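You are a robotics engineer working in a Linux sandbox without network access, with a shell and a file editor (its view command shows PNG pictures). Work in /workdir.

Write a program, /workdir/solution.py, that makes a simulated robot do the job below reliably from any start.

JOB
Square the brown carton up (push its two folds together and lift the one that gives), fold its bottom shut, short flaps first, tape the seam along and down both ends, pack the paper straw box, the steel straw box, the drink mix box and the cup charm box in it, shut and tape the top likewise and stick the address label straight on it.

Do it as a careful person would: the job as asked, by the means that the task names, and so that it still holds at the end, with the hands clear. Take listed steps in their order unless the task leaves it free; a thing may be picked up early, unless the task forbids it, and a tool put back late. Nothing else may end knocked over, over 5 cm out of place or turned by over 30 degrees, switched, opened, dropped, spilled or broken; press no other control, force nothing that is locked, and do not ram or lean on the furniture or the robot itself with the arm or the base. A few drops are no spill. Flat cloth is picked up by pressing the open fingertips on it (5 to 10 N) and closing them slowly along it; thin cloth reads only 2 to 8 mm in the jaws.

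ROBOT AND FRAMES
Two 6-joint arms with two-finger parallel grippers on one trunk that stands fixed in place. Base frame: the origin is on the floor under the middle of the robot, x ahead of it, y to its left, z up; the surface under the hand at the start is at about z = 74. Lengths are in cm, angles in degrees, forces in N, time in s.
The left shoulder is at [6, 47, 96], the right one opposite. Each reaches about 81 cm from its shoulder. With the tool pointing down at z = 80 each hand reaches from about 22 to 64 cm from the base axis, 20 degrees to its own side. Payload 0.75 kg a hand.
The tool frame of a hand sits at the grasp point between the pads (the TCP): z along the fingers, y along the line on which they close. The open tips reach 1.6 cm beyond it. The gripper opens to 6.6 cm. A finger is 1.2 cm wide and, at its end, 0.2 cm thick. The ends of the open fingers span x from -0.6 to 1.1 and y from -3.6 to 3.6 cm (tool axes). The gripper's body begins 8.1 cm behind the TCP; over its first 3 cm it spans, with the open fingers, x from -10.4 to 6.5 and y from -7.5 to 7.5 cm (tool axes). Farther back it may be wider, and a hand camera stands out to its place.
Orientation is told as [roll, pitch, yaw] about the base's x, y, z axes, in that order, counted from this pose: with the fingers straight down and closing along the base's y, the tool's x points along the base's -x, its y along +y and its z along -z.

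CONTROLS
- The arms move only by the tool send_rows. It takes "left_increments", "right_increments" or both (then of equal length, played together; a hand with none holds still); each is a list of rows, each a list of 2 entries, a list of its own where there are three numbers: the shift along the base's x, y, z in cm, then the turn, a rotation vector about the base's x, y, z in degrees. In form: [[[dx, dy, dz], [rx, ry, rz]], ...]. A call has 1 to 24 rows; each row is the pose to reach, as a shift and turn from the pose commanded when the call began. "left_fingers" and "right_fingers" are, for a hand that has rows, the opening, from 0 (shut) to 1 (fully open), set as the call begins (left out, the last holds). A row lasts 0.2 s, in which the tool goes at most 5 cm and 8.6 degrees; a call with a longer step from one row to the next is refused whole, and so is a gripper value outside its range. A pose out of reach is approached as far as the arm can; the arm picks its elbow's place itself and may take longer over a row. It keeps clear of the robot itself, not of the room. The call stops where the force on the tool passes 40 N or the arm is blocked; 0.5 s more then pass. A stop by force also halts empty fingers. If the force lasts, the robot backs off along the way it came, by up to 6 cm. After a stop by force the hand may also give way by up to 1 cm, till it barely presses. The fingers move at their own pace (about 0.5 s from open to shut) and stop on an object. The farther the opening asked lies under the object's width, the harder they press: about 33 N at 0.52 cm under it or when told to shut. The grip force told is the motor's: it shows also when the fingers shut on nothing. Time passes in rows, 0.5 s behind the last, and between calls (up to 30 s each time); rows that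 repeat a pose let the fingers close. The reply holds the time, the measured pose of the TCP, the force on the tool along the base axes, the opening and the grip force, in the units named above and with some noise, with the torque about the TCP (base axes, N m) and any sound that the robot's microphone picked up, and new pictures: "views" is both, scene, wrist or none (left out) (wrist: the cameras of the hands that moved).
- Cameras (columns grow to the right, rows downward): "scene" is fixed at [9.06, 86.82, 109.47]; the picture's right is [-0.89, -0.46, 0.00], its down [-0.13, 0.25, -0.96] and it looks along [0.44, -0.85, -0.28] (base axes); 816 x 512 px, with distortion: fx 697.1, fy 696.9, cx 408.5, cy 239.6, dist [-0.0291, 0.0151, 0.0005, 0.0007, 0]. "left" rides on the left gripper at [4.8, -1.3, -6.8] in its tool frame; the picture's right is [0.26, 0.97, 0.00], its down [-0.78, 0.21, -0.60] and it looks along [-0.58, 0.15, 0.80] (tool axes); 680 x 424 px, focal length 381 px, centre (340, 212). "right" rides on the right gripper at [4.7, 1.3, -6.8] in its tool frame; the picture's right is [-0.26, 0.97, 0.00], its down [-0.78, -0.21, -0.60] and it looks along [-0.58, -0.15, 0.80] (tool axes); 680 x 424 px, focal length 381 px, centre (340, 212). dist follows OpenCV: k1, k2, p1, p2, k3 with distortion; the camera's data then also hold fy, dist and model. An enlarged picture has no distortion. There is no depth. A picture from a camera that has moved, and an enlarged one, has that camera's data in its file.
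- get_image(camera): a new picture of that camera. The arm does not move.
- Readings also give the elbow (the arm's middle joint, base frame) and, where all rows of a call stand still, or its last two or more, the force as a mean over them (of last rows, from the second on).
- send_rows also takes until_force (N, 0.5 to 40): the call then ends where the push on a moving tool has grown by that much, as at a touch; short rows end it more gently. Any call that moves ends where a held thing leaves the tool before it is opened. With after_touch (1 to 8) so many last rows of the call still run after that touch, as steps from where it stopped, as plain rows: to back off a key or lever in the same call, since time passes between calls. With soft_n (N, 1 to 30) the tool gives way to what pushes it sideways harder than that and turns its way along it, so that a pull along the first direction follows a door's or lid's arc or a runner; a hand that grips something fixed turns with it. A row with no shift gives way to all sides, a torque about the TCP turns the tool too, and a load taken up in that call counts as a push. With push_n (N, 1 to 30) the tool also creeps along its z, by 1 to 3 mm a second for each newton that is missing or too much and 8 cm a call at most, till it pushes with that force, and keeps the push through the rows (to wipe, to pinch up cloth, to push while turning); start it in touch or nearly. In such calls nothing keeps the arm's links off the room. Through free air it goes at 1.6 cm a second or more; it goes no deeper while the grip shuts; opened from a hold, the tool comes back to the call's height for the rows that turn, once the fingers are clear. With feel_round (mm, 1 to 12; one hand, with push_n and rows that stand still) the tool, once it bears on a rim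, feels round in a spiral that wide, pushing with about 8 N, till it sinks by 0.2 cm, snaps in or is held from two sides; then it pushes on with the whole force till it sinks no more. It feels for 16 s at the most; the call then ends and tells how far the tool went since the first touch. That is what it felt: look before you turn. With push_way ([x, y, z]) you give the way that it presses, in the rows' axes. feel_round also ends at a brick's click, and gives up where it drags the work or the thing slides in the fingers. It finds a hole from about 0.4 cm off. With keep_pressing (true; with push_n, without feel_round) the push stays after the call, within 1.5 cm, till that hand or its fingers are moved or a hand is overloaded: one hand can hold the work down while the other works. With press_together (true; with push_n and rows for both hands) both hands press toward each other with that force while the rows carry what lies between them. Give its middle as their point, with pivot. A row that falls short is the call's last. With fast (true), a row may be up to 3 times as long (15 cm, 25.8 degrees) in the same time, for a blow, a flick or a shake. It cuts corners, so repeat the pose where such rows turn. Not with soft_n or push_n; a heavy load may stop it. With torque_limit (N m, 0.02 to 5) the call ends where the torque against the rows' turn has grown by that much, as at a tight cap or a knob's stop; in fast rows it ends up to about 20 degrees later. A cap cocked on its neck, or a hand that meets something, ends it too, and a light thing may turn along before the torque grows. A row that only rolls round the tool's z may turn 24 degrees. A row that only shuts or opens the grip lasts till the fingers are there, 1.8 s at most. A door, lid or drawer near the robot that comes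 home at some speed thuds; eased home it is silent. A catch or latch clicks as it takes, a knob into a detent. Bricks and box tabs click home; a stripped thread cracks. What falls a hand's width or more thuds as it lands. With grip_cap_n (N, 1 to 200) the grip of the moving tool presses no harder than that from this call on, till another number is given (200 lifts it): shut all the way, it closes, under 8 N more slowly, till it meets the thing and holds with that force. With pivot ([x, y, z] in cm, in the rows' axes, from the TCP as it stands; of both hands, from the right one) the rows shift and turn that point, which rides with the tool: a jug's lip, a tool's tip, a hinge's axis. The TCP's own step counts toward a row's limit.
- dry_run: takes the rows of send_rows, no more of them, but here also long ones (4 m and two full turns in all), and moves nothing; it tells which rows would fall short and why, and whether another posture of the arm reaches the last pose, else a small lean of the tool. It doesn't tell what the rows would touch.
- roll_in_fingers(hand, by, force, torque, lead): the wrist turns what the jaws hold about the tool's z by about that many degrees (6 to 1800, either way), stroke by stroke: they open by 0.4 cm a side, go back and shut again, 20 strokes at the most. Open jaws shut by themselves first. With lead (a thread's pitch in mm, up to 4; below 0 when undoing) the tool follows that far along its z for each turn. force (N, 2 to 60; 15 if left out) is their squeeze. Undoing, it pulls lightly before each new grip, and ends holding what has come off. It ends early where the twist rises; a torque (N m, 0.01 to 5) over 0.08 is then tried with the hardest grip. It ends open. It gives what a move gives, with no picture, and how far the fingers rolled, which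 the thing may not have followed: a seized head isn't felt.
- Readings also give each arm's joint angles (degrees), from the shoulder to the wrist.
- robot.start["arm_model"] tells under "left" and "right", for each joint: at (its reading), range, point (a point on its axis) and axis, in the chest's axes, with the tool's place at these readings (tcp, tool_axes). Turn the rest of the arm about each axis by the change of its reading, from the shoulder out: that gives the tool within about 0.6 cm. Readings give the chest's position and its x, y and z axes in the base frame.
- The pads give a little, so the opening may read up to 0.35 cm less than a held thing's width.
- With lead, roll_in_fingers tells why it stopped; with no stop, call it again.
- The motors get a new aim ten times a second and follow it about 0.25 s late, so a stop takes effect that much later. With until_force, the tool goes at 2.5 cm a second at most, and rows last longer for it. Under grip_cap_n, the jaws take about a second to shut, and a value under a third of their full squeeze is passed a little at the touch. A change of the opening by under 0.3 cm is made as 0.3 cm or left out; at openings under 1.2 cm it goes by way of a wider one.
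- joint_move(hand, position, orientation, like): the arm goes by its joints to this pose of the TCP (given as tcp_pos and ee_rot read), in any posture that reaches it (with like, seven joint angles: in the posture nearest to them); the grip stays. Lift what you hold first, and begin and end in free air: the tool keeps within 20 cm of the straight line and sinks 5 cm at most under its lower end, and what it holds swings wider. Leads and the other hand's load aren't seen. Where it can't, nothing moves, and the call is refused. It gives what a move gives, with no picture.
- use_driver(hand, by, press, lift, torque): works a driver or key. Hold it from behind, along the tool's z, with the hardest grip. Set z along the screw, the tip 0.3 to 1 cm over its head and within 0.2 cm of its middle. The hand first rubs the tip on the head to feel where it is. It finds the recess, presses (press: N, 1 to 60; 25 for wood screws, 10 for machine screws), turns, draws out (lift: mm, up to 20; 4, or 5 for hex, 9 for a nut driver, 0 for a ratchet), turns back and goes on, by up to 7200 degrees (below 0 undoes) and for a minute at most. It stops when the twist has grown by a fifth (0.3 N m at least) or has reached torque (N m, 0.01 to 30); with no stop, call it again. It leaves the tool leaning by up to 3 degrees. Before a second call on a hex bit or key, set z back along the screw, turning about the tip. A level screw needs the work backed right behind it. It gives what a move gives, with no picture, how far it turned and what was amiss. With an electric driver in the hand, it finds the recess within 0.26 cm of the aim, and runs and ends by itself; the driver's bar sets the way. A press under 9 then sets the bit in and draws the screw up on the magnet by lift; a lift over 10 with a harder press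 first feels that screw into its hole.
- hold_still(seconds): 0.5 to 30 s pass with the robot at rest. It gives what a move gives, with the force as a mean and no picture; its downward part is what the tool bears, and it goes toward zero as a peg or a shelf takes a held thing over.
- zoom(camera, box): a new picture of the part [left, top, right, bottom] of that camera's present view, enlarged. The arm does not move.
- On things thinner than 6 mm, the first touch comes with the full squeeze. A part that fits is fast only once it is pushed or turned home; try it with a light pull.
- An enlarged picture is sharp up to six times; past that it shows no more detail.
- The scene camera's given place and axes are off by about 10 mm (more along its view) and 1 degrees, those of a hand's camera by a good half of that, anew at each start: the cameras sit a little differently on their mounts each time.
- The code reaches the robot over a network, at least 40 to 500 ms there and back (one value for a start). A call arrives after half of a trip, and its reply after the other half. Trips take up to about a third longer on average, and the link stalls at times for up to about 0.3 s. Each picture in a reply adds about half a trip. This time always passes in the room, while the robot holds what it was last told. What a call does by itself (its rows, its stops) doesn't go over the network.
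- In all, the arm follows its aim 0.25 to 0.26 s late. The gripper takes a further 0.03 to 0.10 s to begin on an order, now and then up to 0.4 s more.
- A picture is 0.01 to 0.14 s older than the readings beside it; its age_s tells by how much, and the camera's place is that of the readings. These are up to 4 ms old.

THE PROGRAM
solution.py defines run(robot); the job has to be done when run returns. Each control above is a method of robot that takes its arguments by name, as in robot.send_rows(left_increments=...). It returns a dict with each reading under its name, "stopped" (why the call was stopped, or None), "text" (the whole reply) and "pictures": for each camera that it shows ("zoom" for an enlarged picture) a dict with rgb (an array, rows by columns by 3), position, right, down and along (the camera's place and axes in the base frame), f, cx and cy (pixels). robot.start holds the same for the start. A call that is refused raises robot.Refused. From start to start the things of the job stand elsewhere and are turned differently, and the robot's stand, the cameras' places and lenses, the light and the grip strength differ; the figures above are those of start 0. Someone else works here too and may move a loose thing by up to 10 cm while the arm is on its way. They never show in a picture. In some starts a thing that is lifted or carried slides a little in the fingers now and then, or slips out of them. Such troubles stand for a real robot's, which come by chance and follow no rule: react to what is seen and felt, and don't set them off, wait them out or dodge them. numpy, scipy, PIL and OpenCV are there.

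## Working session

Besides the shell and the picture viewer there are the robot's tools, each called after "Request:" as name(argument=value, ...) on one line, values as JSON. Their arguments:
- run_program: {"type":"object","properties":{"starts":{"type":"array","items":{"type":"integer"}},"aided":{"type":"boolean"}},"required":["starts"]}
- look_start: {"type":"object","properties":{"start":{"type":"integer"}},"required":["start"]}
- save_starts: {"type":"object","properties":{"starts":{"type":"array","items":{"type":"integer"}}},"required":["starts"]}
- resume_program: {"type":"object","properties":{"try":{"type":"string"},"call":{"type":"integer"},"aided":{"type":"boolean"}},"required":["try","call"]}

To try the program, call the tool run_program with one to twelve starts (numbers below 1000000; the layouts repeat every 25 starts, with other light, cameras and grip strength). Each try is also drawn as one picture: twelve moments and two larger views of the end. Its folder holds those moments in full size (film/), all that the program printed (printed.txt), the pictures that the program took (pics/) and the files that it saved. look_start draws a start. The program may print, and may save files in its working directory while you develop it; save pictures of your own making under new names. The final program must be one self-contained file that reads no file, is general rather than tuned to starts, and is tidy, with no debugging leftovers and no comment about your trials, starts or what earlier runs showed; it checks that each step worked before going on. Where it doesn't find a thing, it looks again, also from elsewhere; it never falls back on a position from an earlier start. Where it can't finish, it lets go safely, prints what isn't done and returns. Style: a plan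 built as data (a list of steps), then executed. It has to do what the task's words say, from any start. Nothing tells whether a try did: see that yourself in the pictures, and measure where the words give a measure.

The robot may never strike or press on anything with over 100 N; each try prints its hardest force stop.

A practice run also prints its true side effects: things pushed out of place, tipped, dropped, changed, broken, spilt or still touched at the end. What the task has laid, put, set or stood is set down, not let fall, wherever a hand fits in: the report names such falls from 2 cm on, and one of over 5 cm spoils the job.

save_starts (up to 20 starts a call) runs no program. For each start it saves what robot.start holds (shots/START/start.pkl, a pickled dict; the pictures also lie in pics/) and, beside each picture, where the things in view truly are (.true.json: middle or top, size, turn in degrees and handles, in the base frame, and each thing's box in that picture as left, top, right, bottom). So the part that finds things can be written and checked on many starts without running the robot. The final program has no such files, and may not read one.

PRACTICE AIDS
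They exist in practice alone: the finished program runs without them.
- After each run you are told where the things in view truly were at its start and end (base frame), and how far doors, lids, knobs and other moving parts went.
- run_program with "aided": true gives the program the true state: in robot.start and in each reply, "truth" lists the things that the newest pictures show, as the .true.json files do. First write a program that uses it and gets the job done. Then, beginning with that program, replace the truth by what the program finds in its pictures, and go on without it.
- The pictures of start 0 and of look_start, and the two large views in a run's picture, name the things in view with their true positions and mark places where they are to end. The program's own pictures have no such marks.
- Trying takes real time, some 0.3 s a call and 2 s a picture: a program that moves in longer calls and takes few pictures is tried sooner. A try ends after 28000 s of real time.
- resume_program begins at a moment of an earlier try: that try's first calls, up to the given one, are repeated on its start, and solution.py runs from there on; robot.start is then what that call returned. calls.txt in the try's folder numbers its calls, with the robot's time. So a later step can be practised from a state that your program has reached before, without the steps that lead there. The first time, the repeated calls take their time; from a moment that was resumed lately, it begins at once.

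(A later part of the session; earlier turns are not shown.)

```bash
cd /workdir; cat dev/p7_tape.py
```

```text
# ---------------------------------------------------------------- taping

END, TOP = LENGTH / 2 + BOARD, HEIGHT / 2 + BOARD / 2  # the carton's outer faces, from its middle
GUN_GRASP = Pose((-7.7, -1.75, 0.25), aim(-Z, -X))
PAD = vec(0.55, 0, 0.8)  # the point of the tool about which a held thing swings
# The roller's way: y and z on the carton, the face's normal, the gun's slant, the force and the room left.
LEFT_LEG = [(END, 0.2, 0, 10, 0, 1), (END, 0.2, 0, 10, 0, 0.4), (END, 0.2, 0, 9, 7), (END, 0.2, 0, 9, 7), (END, 2.3, 0, 10, 7),
            (END, 4.4, 0, 12, 7), (END, 4.6, 0, 13, 0, 0.8), (END, TOP, 50, 15, 0, 1.2),
            (9.8, TOP, 90, 17, 0, 0.7), (9.8, TOP, 90, 17, 10), (9.8, TOP, 90, 17, 0, 0.7),  # it hops the edge, lest it drag the carton
            (8.5, TOP, 90, 19, 0, 0.7), (8.5, TOP, 90, 19, 10), (8.5, TOP, 90, 19, 10), (6, TOP, 90, 22, 10), (3, TOP, 90, 26, 10),
            (0, TOP, 90, 30, 10)]
MIDWAY = [(-1, TOP, 90, 40, 0, 1), (-1, TOP, 90, 40, 0, 0.5), (-1, TOP, 90, 40, 10), (-1, TOP, 90, 40, 10)]
RIGHT_LEG = [(-4, TOP, 90, 38, 10), (-7, TOP, 90, 40, 10), (-10.4, TOP, 90, 40, 10), (-10.4, TOP, 90, 40, 0, 1),
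             (-END, TOP, 135, 48, 0, 2.2), (-END, 2.7, 180, 52, 0, 2.3), (-END, 3, 180, 54, 0, 0.8), (-END, 3.3, 180, 54, 7),
             (-END, 3.3, 180, 54, 7), (-END, 1.2, 180, 54, 7), (-END, -0.8, 180, 54, 7)]


def gun_hold(numbers):
    """The tool's pose in the gun's frame: a place, and turns about the gun's x, y (the swing in the fingers) and z."""
    return Pose(numbers[:3], turn(numbers[3:] * vec(1, 0, 1)) @ turn(Y, -numbers[4]) @ GUN_GRASP.r)


def fit_hold(views, tool, carton):
    """How the gun hangs in the fingers, with each picture aligned on the carton, and how well they bear that out."""
    def gun(numbers):
        return hanging_gun_blocks(tool @ gun_hold(numbers[:6]).inv())

    def build(numbers):
        blocks = gun(numbers) + carton.blocks()
        return [(Camera(view.camera.pose + shift, view.camera.focus, view.camera.centre), blocks)
                for view, shift in zip(views, numbers[6:].reshape(-1, 3))]

    def overlap(numbers):
        return match(views, gun(numbers))

    rough = max((vec(along, -1.6, -0.9, 0, swing, 0) for along in (-9, -11, -13) for swing in range(78, 140, 3)), key=overlap)
    shifts = np.ones(3 * len(views))
    numbers, _, _ = fit_edges(views, build, vec(*rough, *0 * shifts), vec(1.5, 0.25, 0.6, 2, 5, 1.2, *0.4 * shifts))
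    dbg('hold', numbers=numbers.round(1), views=views, built=build(numbers), score=round(overlap(numbers), 2))  # DEV
    return gun_hold(numbers[:6]), overlap(numbers) / len(views)


def gun_on(roller, slant):
    """The hanging gun with its roller at a point, the handle slanting toward the robot's right."""
    axes = turn(X, slant) @ np.column_stack([-Z, Y, X])
    return Pose(roller - axes @ GUN_ROLLER, axes)


def shows_tape(view, at, y, z, normal):
    """Whether the seam is more strongly coloured at (y, z) on the carton than the card on both sides of it."""
    points = at @ vec(*[(x, y, z) for x in (-5, -1.1, 1.1, 5)])
    pixels = view.camera.project(points)[None]
    strength = sample(cv2.blur((view.chroma * np.exp(-1j * np.radians(COLOURS["tape"][0]))).real.astype(np.float32), (5, 5)), pixels)[0]
    facing = unit(view.camera.pose.p - points[1]) @ at.r @ normal > 0.25
    if facing: print(f'{strength[1:3].min():.2f}/{strength[[0, 3]].max():.2f}', end=' ')  # DEV
    return facing and strength[1:3].min() > max(0.3, 1.3 * strength[[0, 3]].max())


class Taping(Folding):
    """The steps with the tape gun."""

    def slide_carton(self, y, slack=1.5):
        """Take the standing carton between the open hands and slide it to its place, square to the robot.

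        Only fingertips that stand square to a wall have a hold on it, so the hand with more room lies level.
        """
        def clamp(at, room, force=0, lift=0):
            return {hand: Push(at @ at_tip(vec(0, side * (END + room), 3 + lift), lean(-side * Y, 85 if hand == flat and not lift else 45)),
                               -side * force * at.r[:, 1]) for hand, side in SIDE.items()}

        rig, goal = self.rig, self.work_place(y, self.carton.pose.p[2] - TABLE, np.eye(3))
        for attempt in range(4):
            off = goal.inv() @ self.carton.upright()
            if abs(off.p[0]) < max(1.3, slack / 2) and abs(off.p[1]) < slack and abs(off.yaw) < 1 + 2 * slack:
                return
            if attempt == 3:
                raise Trouble("the carton does not slide into place")
            flat = "left" if max(y, self.carton.pose.p[1]) < self.goods_edge - 27 else "right"
            self.approach(lambda: clamp(self.carton.upright(), 4, lift=11), dict(left=FULL_GAP, right=FULL_GAP))
            at = self.carton.upright()
            rig.move(**clamp(at, 2), rest=1)
            rig.settle(*HANDS)
            rig.move(**clamp(at, 0), step=1)
            rig.move(**clamp(at, 0, 16), rest=1)
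            rig.move(**clamp(goal, 0, 16), step=1.2, spin=2.5, rest=2)
            rig.move(**clamp(goal, 0), rest=1)
            rig.move(**clamp(goal, 2.5), step=1.5)
            rig.move(**clamp(goal, 4, lift=11))
            self.set_carton(self.carton.moved(goal @ at.inv() @ self.carton.pose))
            self.find_carton()

    def lift_gun(self, grasp, width):
        """Grip the handle and raise it round the nose, so that the gun swings in the fingers till it hangs."""
        rig, gun = self.rig, self.gun
        across, propped = unit(np.cross(Z, gun.r[:, 0])), -np.degrees(np.arcsin(gun.r[2, 0]))
        nose = gun @ (GUN_NOSE * vec(1, 1, gun.r[2, 2]))
        rig.move(right=grasp + 4.5 * Z, rest=1, gaps=dict(right=width + 3))
        rig.settle("right")
        rig.move(right=grasp, step=2, rest=1)
        rig.grip(right=0)
        if not -0.4 < rig.right.gap - width < 0.8:
            self.lost["tape gun"] = gun.p
            raise Trouble("the gun's handle is not between the fingers")
        self.held, self.hold = "tape gun", gun_hold(vec(-9, -1.6, -0.9, 0, 110, 0))
        self.gun_home = self.gun_home or level((*gun.p[:2], TABLE + GUN_REST), gun.yaw)
        rig.move(right=[Pose(grasp.turned(turn(across, angle), nose).p, grasp.r) for angle in np.linspace(0, 55 - propped, 5)[1:]],
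                 step=1.5, rest=1)
        rig.right.load = (10 * Z, GUN_WEIGHT)
        rig.move(right=rig.right.goal + 13 * Z - 10 * np.cross(across, Z), step=2)

    def lay_gun_over(self):
        """Lift a gun that has come to stand on its edge, and tip it onto its side near its place."""
        def over(height, tilt, camera_side=Y):
            return level((45, self.label.p[1] - 27, TABLE + height), 40) @ Pose(r=lean(X, tilt, camera_side))

        rig, face = self.rig, self.gun.r[:, 2]
        along = np.cross(Z, face)
        grasp = Pose(self.gun @ vec(-7.7, -1.7, 0), aim(face * face[2] - Z, along * np.sign(along @ vec(-1, 0.5, 0))))
        rig.travel(right=grasp + 15 * Z, gaps=dict(right=FULL_GAP))
        self.lift_gun(grasp, 3.2)
        rig.travel(right=over(36, 0))
        rig.move(right=[over(26, 65), over(11, 70)], step=2, spin=5, rest=1)
        gsee(self, 'tipped')  # DEV
        self.held = rig.right.load = None
        self.lost["tape gun"] = rig.right.pose @ (10 * Z)
        rig.grip(right=FULL_GAP)
        rig.move(right=[over(11, 70, -Z), over(26, 60, -Z)], step=2, spin=4)
        self.gun = self.find_fallen("tape gun", "right", hanging_gun_blocks)

    def take_gun(self):
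        """Take the gun so that it hangs from the fingers like a pen."""
        def grasp_of(gun):
            face = np.sign(gun.r[2, 2])
            return Pose(gun @ (GUN_GRASP.p * vec(1, 1, face)), aim(-Z + gun.r[:, 1] * gun.r[2, 1], -face * gun.r[:, 0]))

        rig = self.rig
        if "tape gun" in self.lost:
            self.gun = self.find_fallen("tape gun", "right", hanging_gun_blocks)
        if abs(self.gun.r[2, 1]) > 0.7:
            self.lay_gun_over()
        gun = self.gun = self.hover("right", gun_model(self.gun), self.gun, lambda at: grasp_of(at) + 15 * Z, self.find_gun)
        self.lift_gun(grasp_of(gun), 2)
        high = rig.right.goal
        rig.move(right=high.turned(turn(high.r[:, 1], -40 * (gun.r[2, 2] > 0)), high.p), step=2, spin=4, rest=3)
        if np.any(self.gun_home.gap(gun) > vec(12, 40)):
            rig.travel(right=Pose(self.gun_home @ vec(-8, 0, 33), lean(X, 40)))

    def fetch_gun(self):
        """Put the gun back if it has slipped out."""
        if "tape gun" in self.lost or np.any(self.gun_home.gap(self.gun) > vec(12, 20)):
            self.take_gun()
            self.put_gun()

    def put_gun(self):
        """Stand the nose where it lay and lower the handle round it, so that the gun swings back in the fingers."""
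        def tilted(angle):
            return home.turned(turn(home.r[:, 1], angle), home @ GUN_NOSE) + 0.5 * sind(angle) * Z

        def lowered(angle):
            axes = first.toward(home @ GUN_GRASP, 1 - angle / 72).r
            return Pose(tilted(angle) @ (self.hold @ PAD) - axes @ PAD, axes)

        rig, home = self.rig, self.gun_home
        first = tilted(72) @ self.hold
        rig.move(right=[first + max(12, rig.right.goal.p[2] - first.p[2]) * Z, first + 4 * Z], step=3, spin=5, rest=1)
        rig.settle("right")
        rig.move(right=first, step=1, rest=1)
        gsee(self, 'nose')  # DEV
        rig.right.load = None
        rig.move(right=[lowered(angle) for angle in range(64, -1, -8)], step=1.2, spin=4, rest=2)
        gsee(self, 'laid')  # DEV
        self.held = None
        rig.grip(right=5)
        rig.move(right=rig.right.goal + 14 * Z)
        self.lost["tape gun"] = home.p
        self.gun = self.find_gun(home)
        del self.lost["tape gun"]
        if np.any(home.gap(self.gun) > vec(3.5, 20)):
            raise Trouble("the gun is not back in its place")

    def rolling(self, at, y, z, normal, slant, force=0, room=0):
        """The tool's goal for the roller on the carton at (y, z), whose face there looks `normal` degrees from left to up."""
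        away = vec(0, cosd(normal), sind(normal))
        gun = at @ gun_on(vec(0, y, z) + (ROLLER_RADIUS + room) * away, slant)
        tool, push = gun @ self.hold, -force * at.r @ away
        twist = (np.cross(push, gun @ GUN_ROLLER - tool.p) + np.cross(GUN_WEIGHT * Z, gun @ GUN_ROLL - tool.p)) @ at.r[:, 0] / 100
        flex = np.sign(twist) * np.interp(abs(twist), [0.3, 0.8, 1.5], [0, 5.5, 6.3])
        return Push(tool.turned(turn(at.r[:, 0], -flex), tool.p), push, self.hold.inv() @ GUN_ROLLER)

    def sight_gun(self, clearance):
        """Hold the gun over the seam and see from the left how it hangs."""
        rig, before = self.rig, self.carton.pose
        self.eyes.look("left", before.p, -55, 52, 48)
        if not self.carton_is_there() and np.any(before.gap(self.carton.pose) > vec(2, 6)):
            raise Trouble("the carton has left the place for taping")
        at = self.carton.upright()
        over = self.rolling(at, -3, TOP, 90, 35, room=clearance)
        rig.move(right=[rig.right.goal + max(0, over.p[2] + 2 - rig.right.goal.p[2]) * Z, over], step=3, spin=5, rest=2)
        views = []
        for heading, dip in [(-65, 30), (-88, 26), (-110, 28), (-80, 45), (-100, 40)]:
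            views.append(self.eyes.look("left", at @ vec(0, -4, TOP + clearance + 3), heading, dip, 38, rolls=(-20, 0, 20, 160, 180, 200)))
            if len(views) > 2:
                hold, overlap = fit_hold(views, rig.right.pose, self.carton)
                if overlap > 0.2:
                    self.hold = hold
                    gsee(self, 'sighted')  # DEV
                    return
        raise Trouble("the gun is not seen in the hand")

    def stroke(self, at, points):
        """Roll through points on the carton, making up at each for the soft arm's straying and for the face's true depth."""
        arm, strayed, depth = self.rig.right, 0.0, 0.0
        for y, z, normal, slant, force, *room in points:
            goal = self.rolling(at, y, z, normal, slant, force, *room)
            inward, depth = -at.r @ vec(0, cosd(normal), sind(normal)), depth if force else 0.0
            self.rig.move(right=Push(goal - strayed * at.r[:, 0] + depth * inward, goal.force, goal.point), step=0.7, spin=2.5, rest=1)
            miss = arm.pose @ goal.point - goal @ goal.point
            strayed = np.clip(strayed + 0.8 * miss @ at.r[:, 0], -2, 2)
            depth = np.clip(depth + 0.8 * (miss @ inward - depth), -1.5, 2) if force else 0.0
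            gsee(self, f"{(round(y,1),round(z,1),force)} d={depth:.1f} {self.rig.heard[6:]}"); self.rig.heard = ''  # DEV

    def tear_off(self, at):
        """Draw the gun up from the right end until the tape parts at the blade."""
        self.rig.move(right=[self.rolling(at, -END, -0.8, 180, 52, room=2.5), self.rolling(at, -END, TOP + 4, 180, 40, room=5),
                             self.rolling(at, -END, TOP + 8, 180, 35, room=5)], step=1.2, spin=4, rest=1)
        print('  heard', self.rig.heard); self.rig.heard = ''  # DEV

    def tack_seam(self, end):
        """With the long flaps held down, tape the right half of the seam, which keeps them shut."""
        def holder(height):
            return at @ at_tip(vec(0, 6.5, TOP + height), lean(-Y, 41))

        flaps = [(wall, end) for wall in LONG]
        if min(self.carton.flaps[flap] for flap in flaps) > 78:
            return
        self.sight_gun(8)
        rig, at = self.rig, self.carton.upright()
        rig.move(right=self.rolling(at, -7, TOP, 90, 42, room=8), spin=5)
        rig.travel(left=[holder(8.5), holder(0)])
        rig.settle("left")
        rig.move(left=[holder(0.3), Push(holder(0.3), -13 * Z)], step=1.2, rest=1)
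        rig.move(right=self.rolling(at, -1, TOP, 90, 40, room=2.5), step=2)
        self.stroke(at, MIDWAY + RIGHT_LEG)
        self.tear_off(at)
        rig.move(left=[holder(0.3), holder(8.5)], step=1.5)
        self.set_carton(self.carton.bent({(wall, end): 90 for wall in WALLS}))
        self.find_carton(flaps, ["left"])
        if min(self.carton.flaps[flap] for flap in flaps) < 78:
            raise Trouble("the tape does not hold the flaps")

    def tape_seam(self):
        """One strip up the left end, along the seam and down the right end, with the carton held beside the seam."""
        def holder(height):
            return at @ at_tip(vec(-5.5, 5, TOP + height), lean(turn(Z, -25) @ X, 47) @ turn(Z, 30))

        self.sight_gun(4)
        rig, at = self.rig, self.carton.upright()
        rig.move(right=self.rolling(at, -7, TOP, 90, 42, room=6), spin=5)
        rig.travel(left=[holder(5), holder(0)], gaps=dict(left=0))
        rig.settle("left")
        rig.move(left=[holder(0.7), Push(holder(0.7), -23 * Z)], step=1, rest=1)
        rig.move(right=[self.rolling(at, END, TOP, 90, 20, room=3), self.rolling(at, END, TOP, 0, 13, room=2.5),
                        self.rolling(at, END, 0.5, 0, 10, room=2)], step=2, spin=4)
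        self.stroke(at, LEFT_LEG + RIGHT_LEG)
        self.tear_off(at)
        rig.move(left=[holder(0.7), holder(6)], step=1.5)

    def check_tape(self):
        """Look along the seam from both ends: it has to show the tape's colour all the way and down both walls."""
        self.find_carton()
        at = self.carton.upright()
        spots = [(y, TOP, Z) for y in range(-10, 11, 2)] + [(side * END, z, side * Y) for side in (-1, 1) for z in (4, 3, 2)]
        for heading, dip in [(90, 42), (65, 32), (110, 55)]:
            for hand in HANDS:
                view = self.eyes.look(hand, at @ (3 * Z), -SIDE[hand] * heading, dip, 37)
                spots = [spot for spot in spots if not shows_tape(view, at, *spot)]
                print('  bare', hand, [(round(y), round(z)) for y, z, _ in spots]); view and cv2.imwrite(f"t{DEV['n']}.png", view.rgb[:, :, ::-1])  # DEV
            if not spots:
                return
        raise Trouble("the tape does not cover the seam and both ends")
```

```bash
cd /workdir; cat dev/p8z_label.py dev/p9_plan.py
```

```text
# ---------------------------------------------------------------- labelling

LABEL_BITE, LABEL_DIP = 1.5, 20  # how far the fingers reach over the label's end, and how steeply
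LABEL_HOLD = at_tip(-0.5 * Y, aim(X, Y))  # the tool in the frame of the pinched end: x along the label, z out of its face
LABEL_FREE = LABEL[0] - LABEL_BITE


def pinched(label, rise=0.0):
    """The frame of the pinched end, when the label's other end lies in place and this one is raised by an angle."""
    return label @ Pose(LABEL[0] / 2 * X + LABEL_FREE * vec(-cosd(rise), 0, sind(rise)), turn(Y, LABEL_DIP))


def hanging_label_blocks(end, droop):
    """The label hangs from its pinched end, which the upper finger partly hides."""
    half, stiff = LABEL[1] / 2, LABEL[0] / 4 - LABEL_BITE
    return [Block(end @ Pose(stiff * X, turn(Y, droop)), (0, -half, -0.02), (LABEL_FREE - stiff, half, 0), "white"),
            Block(end, (-LABEL_BITE, -half, -0.02), (stiff, half, 0), "white"), Block(end, (-8, -2, 0), (0.3, 1.5, 1.5), None)]


class Labelling(Packing):
    """The steps with the address label."""

    def label_place(self):
        """As on the instruction card: along the seam, in the middle of one half of the top."""
        return self.carton.upright() @ level((-2.9, 0, TOP), 90)

    def take_label(self):
        """Pinch the end that stands out over the feeder's edge, and peel the label off."""
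        def grasp(label):
            return pinched(label) @ LABEL_HOLD

        def standoffs(label):
            carry = [grasp(label.toward(self.label_place(), share)) for share in np.linspace(0, 1, 7)]
            return [grasp(label) + label.r @ vec(-5, 5, 9)] + carry

        rig = self.rig
        if self.held == "label":
            return
        self.slide_carton(max(self.label.p[1] + 22, -12), 2.5)
        rig.travel(left=PARK["left"])
        label = self.label = self.hover("right", label_blocks, self.find_label(self.label), standoffs, self.find_label)
        rig.move(right=[grasp(label) + label.r @ vec(-5, 0, 9), grasp(label) @ Pose(-4 * Z)], rest=1, gaps=dict(right=2.8))
        rig.settle("right")
        rig.move(right=grasp(label), step=1.5, rest=1)
        rig.grip(right=0)
        self.held = "label"
        rig.move(right=[grasp(label) + label.r @ vec(*way) for way in ((-1.5, 0, 1.8), (-2.5, 0, 7), (-3, 0, 13))], step=0.9)

    def return_label(self):
        """Lay the label back on its feeder."""
        rig, grasp = self.rig, pinched(self.label) @ LABEL_HOLD
        rig.move(right=[grasp + 12 * Z, grasp + 0.5 * Z], step=1.5, spin=4, rest=1)
        self.held = None
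        rig.grip(right=1.2)
        rig.move(right=[rig.right.goal + self.label.r @ vec(*way) for way in ((-4, 0, 0), (-8, 0, 10))], step=0.6)

    def sight_label(self):
        """Hold the label over its place and see from the left how it hangs."""
        def build(numbers):
            blocks = hanging_label_blocks(end @ level((*numbers[:2], 0), numbers[2]), numbers[3])
            return [(view.camera, blocks) for view in views]

        def overlap(numbers):
            return match(views, build(numbers)[0][1])

        rig, views = self.rig, []
        rig.move(right=pinched(self.label_place()) @ LABEL_HOLD + 10 * Z, step=2, spin=4, rest=2)
        end = rig.right.pose @ LABEL_HOLD.inv()
        for sight in [(-70, 52, 36), (-105, 50, 36), (-50, 62, 36), (-90, 40, 36)]:
            views.append(self.eyes.look("left", end @ (5 * X), *sight))
            if len(views) > 1:
                rough = max((vec(0, 0, yaw, droop) for yaw in range(-24, 25, 6) for droop in (8, 18, 28)), key=overlap)
                numbers, _, support = fit_edges(views, build, rough, vec(0.7, 0.7, 5, 8))
                dbg('held', numbers=numbers.round(1), support=support, views=views, built=build(numbers))  # DEV
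                if support > 0.5:
                    self.hold, self.droop = level((*numbers[:2], 0), numbers[2]).inv() @ LABEL_HOLD, numbers[3]
                    return
        self.held = None
        raise Trouble("the label is not seen in the hand")

    def dab(self, along):
        """The left fingertips' way down onto the label at a place along it, and off again."""
        tips = self.label_place() @ at_tip(vec(along, 0, 0.2), lean(-X, 35))
        return [tips + 1.5 * Z, tips, *[Push(tips, -10 * Z)] * 3, tips, tips + 1.5 * Z]

    def stick_label(self):
        """Set the free end down, lay the label back from there, and hold it down while the fingers slide off its glue."""
        rig = self.rig
        self.carton_is_there()
        label, hanging = self.label_place(), LABEL_DIP + 0.87 * self.droop
        rig.move(right=[pinched(label, hanging) @ self.hold + lift * Z for lift in (4, 1.5)], step=1.5, rest=2)
        rig.settle("right")
        rig.move(right=[pinched(label, rise) @ self.hold for rise in np.linspace(hanging, 5, 4)], step=0.5, rest=1)
        rig.travel(left=self.dab(4.2)[0] + 5 * Z, gaps=dict(left=3.5))
        rig.move(left=self.dab(4.2)[0], rest=1)
        rig.settle("left")
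        rig.move(left=self.dab(4.2) + self.dab(1.4)[:4], step=1, rest=1)
        self.held = None
        rig.move(right=rig.right.goal + 0.4 * Z, gaps=dict(right=1.2), rest=3)
        rig.move(right=rig.right.goal - 4 * label.r[:, 0], step=0.4)
        rig.move(right=rig.right.goal + label.r @ vec(-8, 0, 10), step=2)
        rig.move(left=self.dab(1.4)[-2:], step=1)
        rig.travel(right=PARK["right"])
        lsee(self, 'off', at=label.p)  # DEV

    def press_label(self):
        """Press it down all over, from the middle toward each end, in three widths of the hand."""
        rig = self.rig
        rig.travel(left=self.dab(0)[0] + 3 * Z)
        for gap in (0, 3, 5.8):
            rig.move(left=self.dab(0.8)[0], gaps=dict(left=gap), rest=3)
            rig.move(left=[goal for along in (0.8, -0.8, -2.2, -3.6, -5, 2.2, 3.6, 5) for goal in self.dab(along)], step=1.2)
        rig.move(left=rig.left.goal + 8 * Z)
        lsee(self, 'pressed', at=self.label_place().p)  # DEV

    def check_label(self):
        self.find_carton()
        wanted = self.label_place()
        found = self.search("label", "left", label_blocks, wanted, [(-90, 75, 32), (-60, 55, 34), (-110, 55, 34)], 4, 12)
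        if np.any(wanted.gap(found) > vec(2, 5)):
            raise Trouble("the label is not straight in its place")


# ---------------------------------------------------------------- the plan

# A stage that goes wrong is begun anew, unless its proof shows it done; its steps pass over what they find done.
Stage = namedtuple("Stage", "name steps proof needed", defaults=(None, True))


def shutting(end, y, slack):
    folding = [("slide_carton", y, slack), ("fold_short_flaps", end), ("fold_long_flaps", end), ("crease_long_flaps", end)]
    taping = [("slide_carton", -18), ("take_gun",), ("tack_seam", end), ("tape_seam",), ("put_gun",)]
    return [Stage(f"fold the {end} shut", folding),
            Stage(f"tape the {end}", taping, proof=("check_tape",)),
            Stage(f"have the gun back in its place after the {end}", [("fetch_gun",)], needed=False)]


PLAN = [
    Stage("find the things", [("calibrate",), ("survey",)]),
    Stage("square the carton up", [("align",), ("open_carton",), ("square_carton",)]),
    Stage("stand it bottom up", [("stand_carton",)]),
    *shutting("bottom", -5, 6),
    Stage("turn it over", [("turn_over",)]),
    Stage("spread its top flaps", [("splay_flaps",)]),
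    *[Stage(f"pack the {name}", [("take_box", name), ("stow_box", name)], proof=("check_packed", name)) for name in STOWAGE],
    *shutting("top", -1, 2.6),
    Stage("stick the label on", [("take_label",), ("sight_label",), ("stick_label",)]),
    Stage("press the label down", [("press_label",), ("check_label",)]),
]
ATTEMPTS = 5


class Job(Labelling):
    """Carries the plan out."""

    def withdraw(self):
        """Let go of the card, back the hands out of the work and lay down the gun or a box that they carry."""
        rig = self.rig
        busy = "left" if self.held in GOODS else self.held and "right"
        if busy and self.held != "label" and rig.arms[busy].gap < 1:
            self.lost[self.held] = rig.arms[busy].pose @ (10 * Z * (busy == "right"))
            self.held = busy = rig.right.load = None
        for hand, arm in rig.arms.items():
            pose = Pose(arm.goal.p, arm.goal.r)
            if hand != busy and (pose @ HAND_OUTLINE)[:, 2].min() < rig.ceiling:
                rig.move(**{hand: pose}, gaps={hand: min(arm.gap + 1.5, FULL_GAP)}, rest=2, grip_cap_n=200)
                pose = pose @ Pose(-5 * Z)
            rig.move(**{hand: [pose, rig.lifted(arm, pose, 4 * (hand == busy))]}, step=2)
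        if self.held == "tape gun":
            rig.travel(left=PARK["left"])
            self.put_gun()
        elif self.held in GOODS:
            self.return_box()

    def review(self):
        """See how the carton is now."""
        if self.carton:
            standing = abs(self.carton.pose.r[2, 2]) > 0.9
            upper = "top" if self.carton.pose.r[2, 2] > 0 else "bottom"
            self.find_carton([(wall, upper) for wall in WALLS if standing], ["left"] if self.held else HANDS)

    def works(self, steps):
        try:
            for name, *arguments in steps:
                if dev_step(self, name, arguments): continue  # DEV
                getattr(self, name)(*arguments)
        except (Trouble, ValueError, self.rig.robot.Refused) as trouble:
            print(f"  {trouble}")
            dev_trouble(self, trouble)  # DEV
            return False
        return True

    def do_stage(self, stage):
        proof = [stage.proof] if stage.proof else []
        for attempt in range(ATTEMPTS):
            if attempt and not self.works([("withdraw",), ("review",)]):
                continue
            if attempt and proof and self.works(proof) or self.works(stage.steps + proof):
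                return True
        return False

    def finish(self):
        """Let go of everything and take the hands clear."""
        for _ in range(2):
            self.works([("withdraw",)])
            if self.held == "label":
                self.works([("return_label",)])
            if not self.held and self.works([("park",)]):
                return

    def park(self):
        self.rig.travel(**PARK)


def run(robot):
    job, undone = Job(robot), [stage.name for stage in PLAN]
    for stage in PLAN:
        if dev_stage(stage.name): undone.remove(stage.name); continue  # DEV
        print(stage.name)
        if job.do_stage(stage):
            undone.remove(stage.name)
        elif stage.needed or not job.works([("withdraw",)]):
            break
    job.finish()
    print("Not done: " + "; ".join(undone) + "." if undone else "The job is done.")
```

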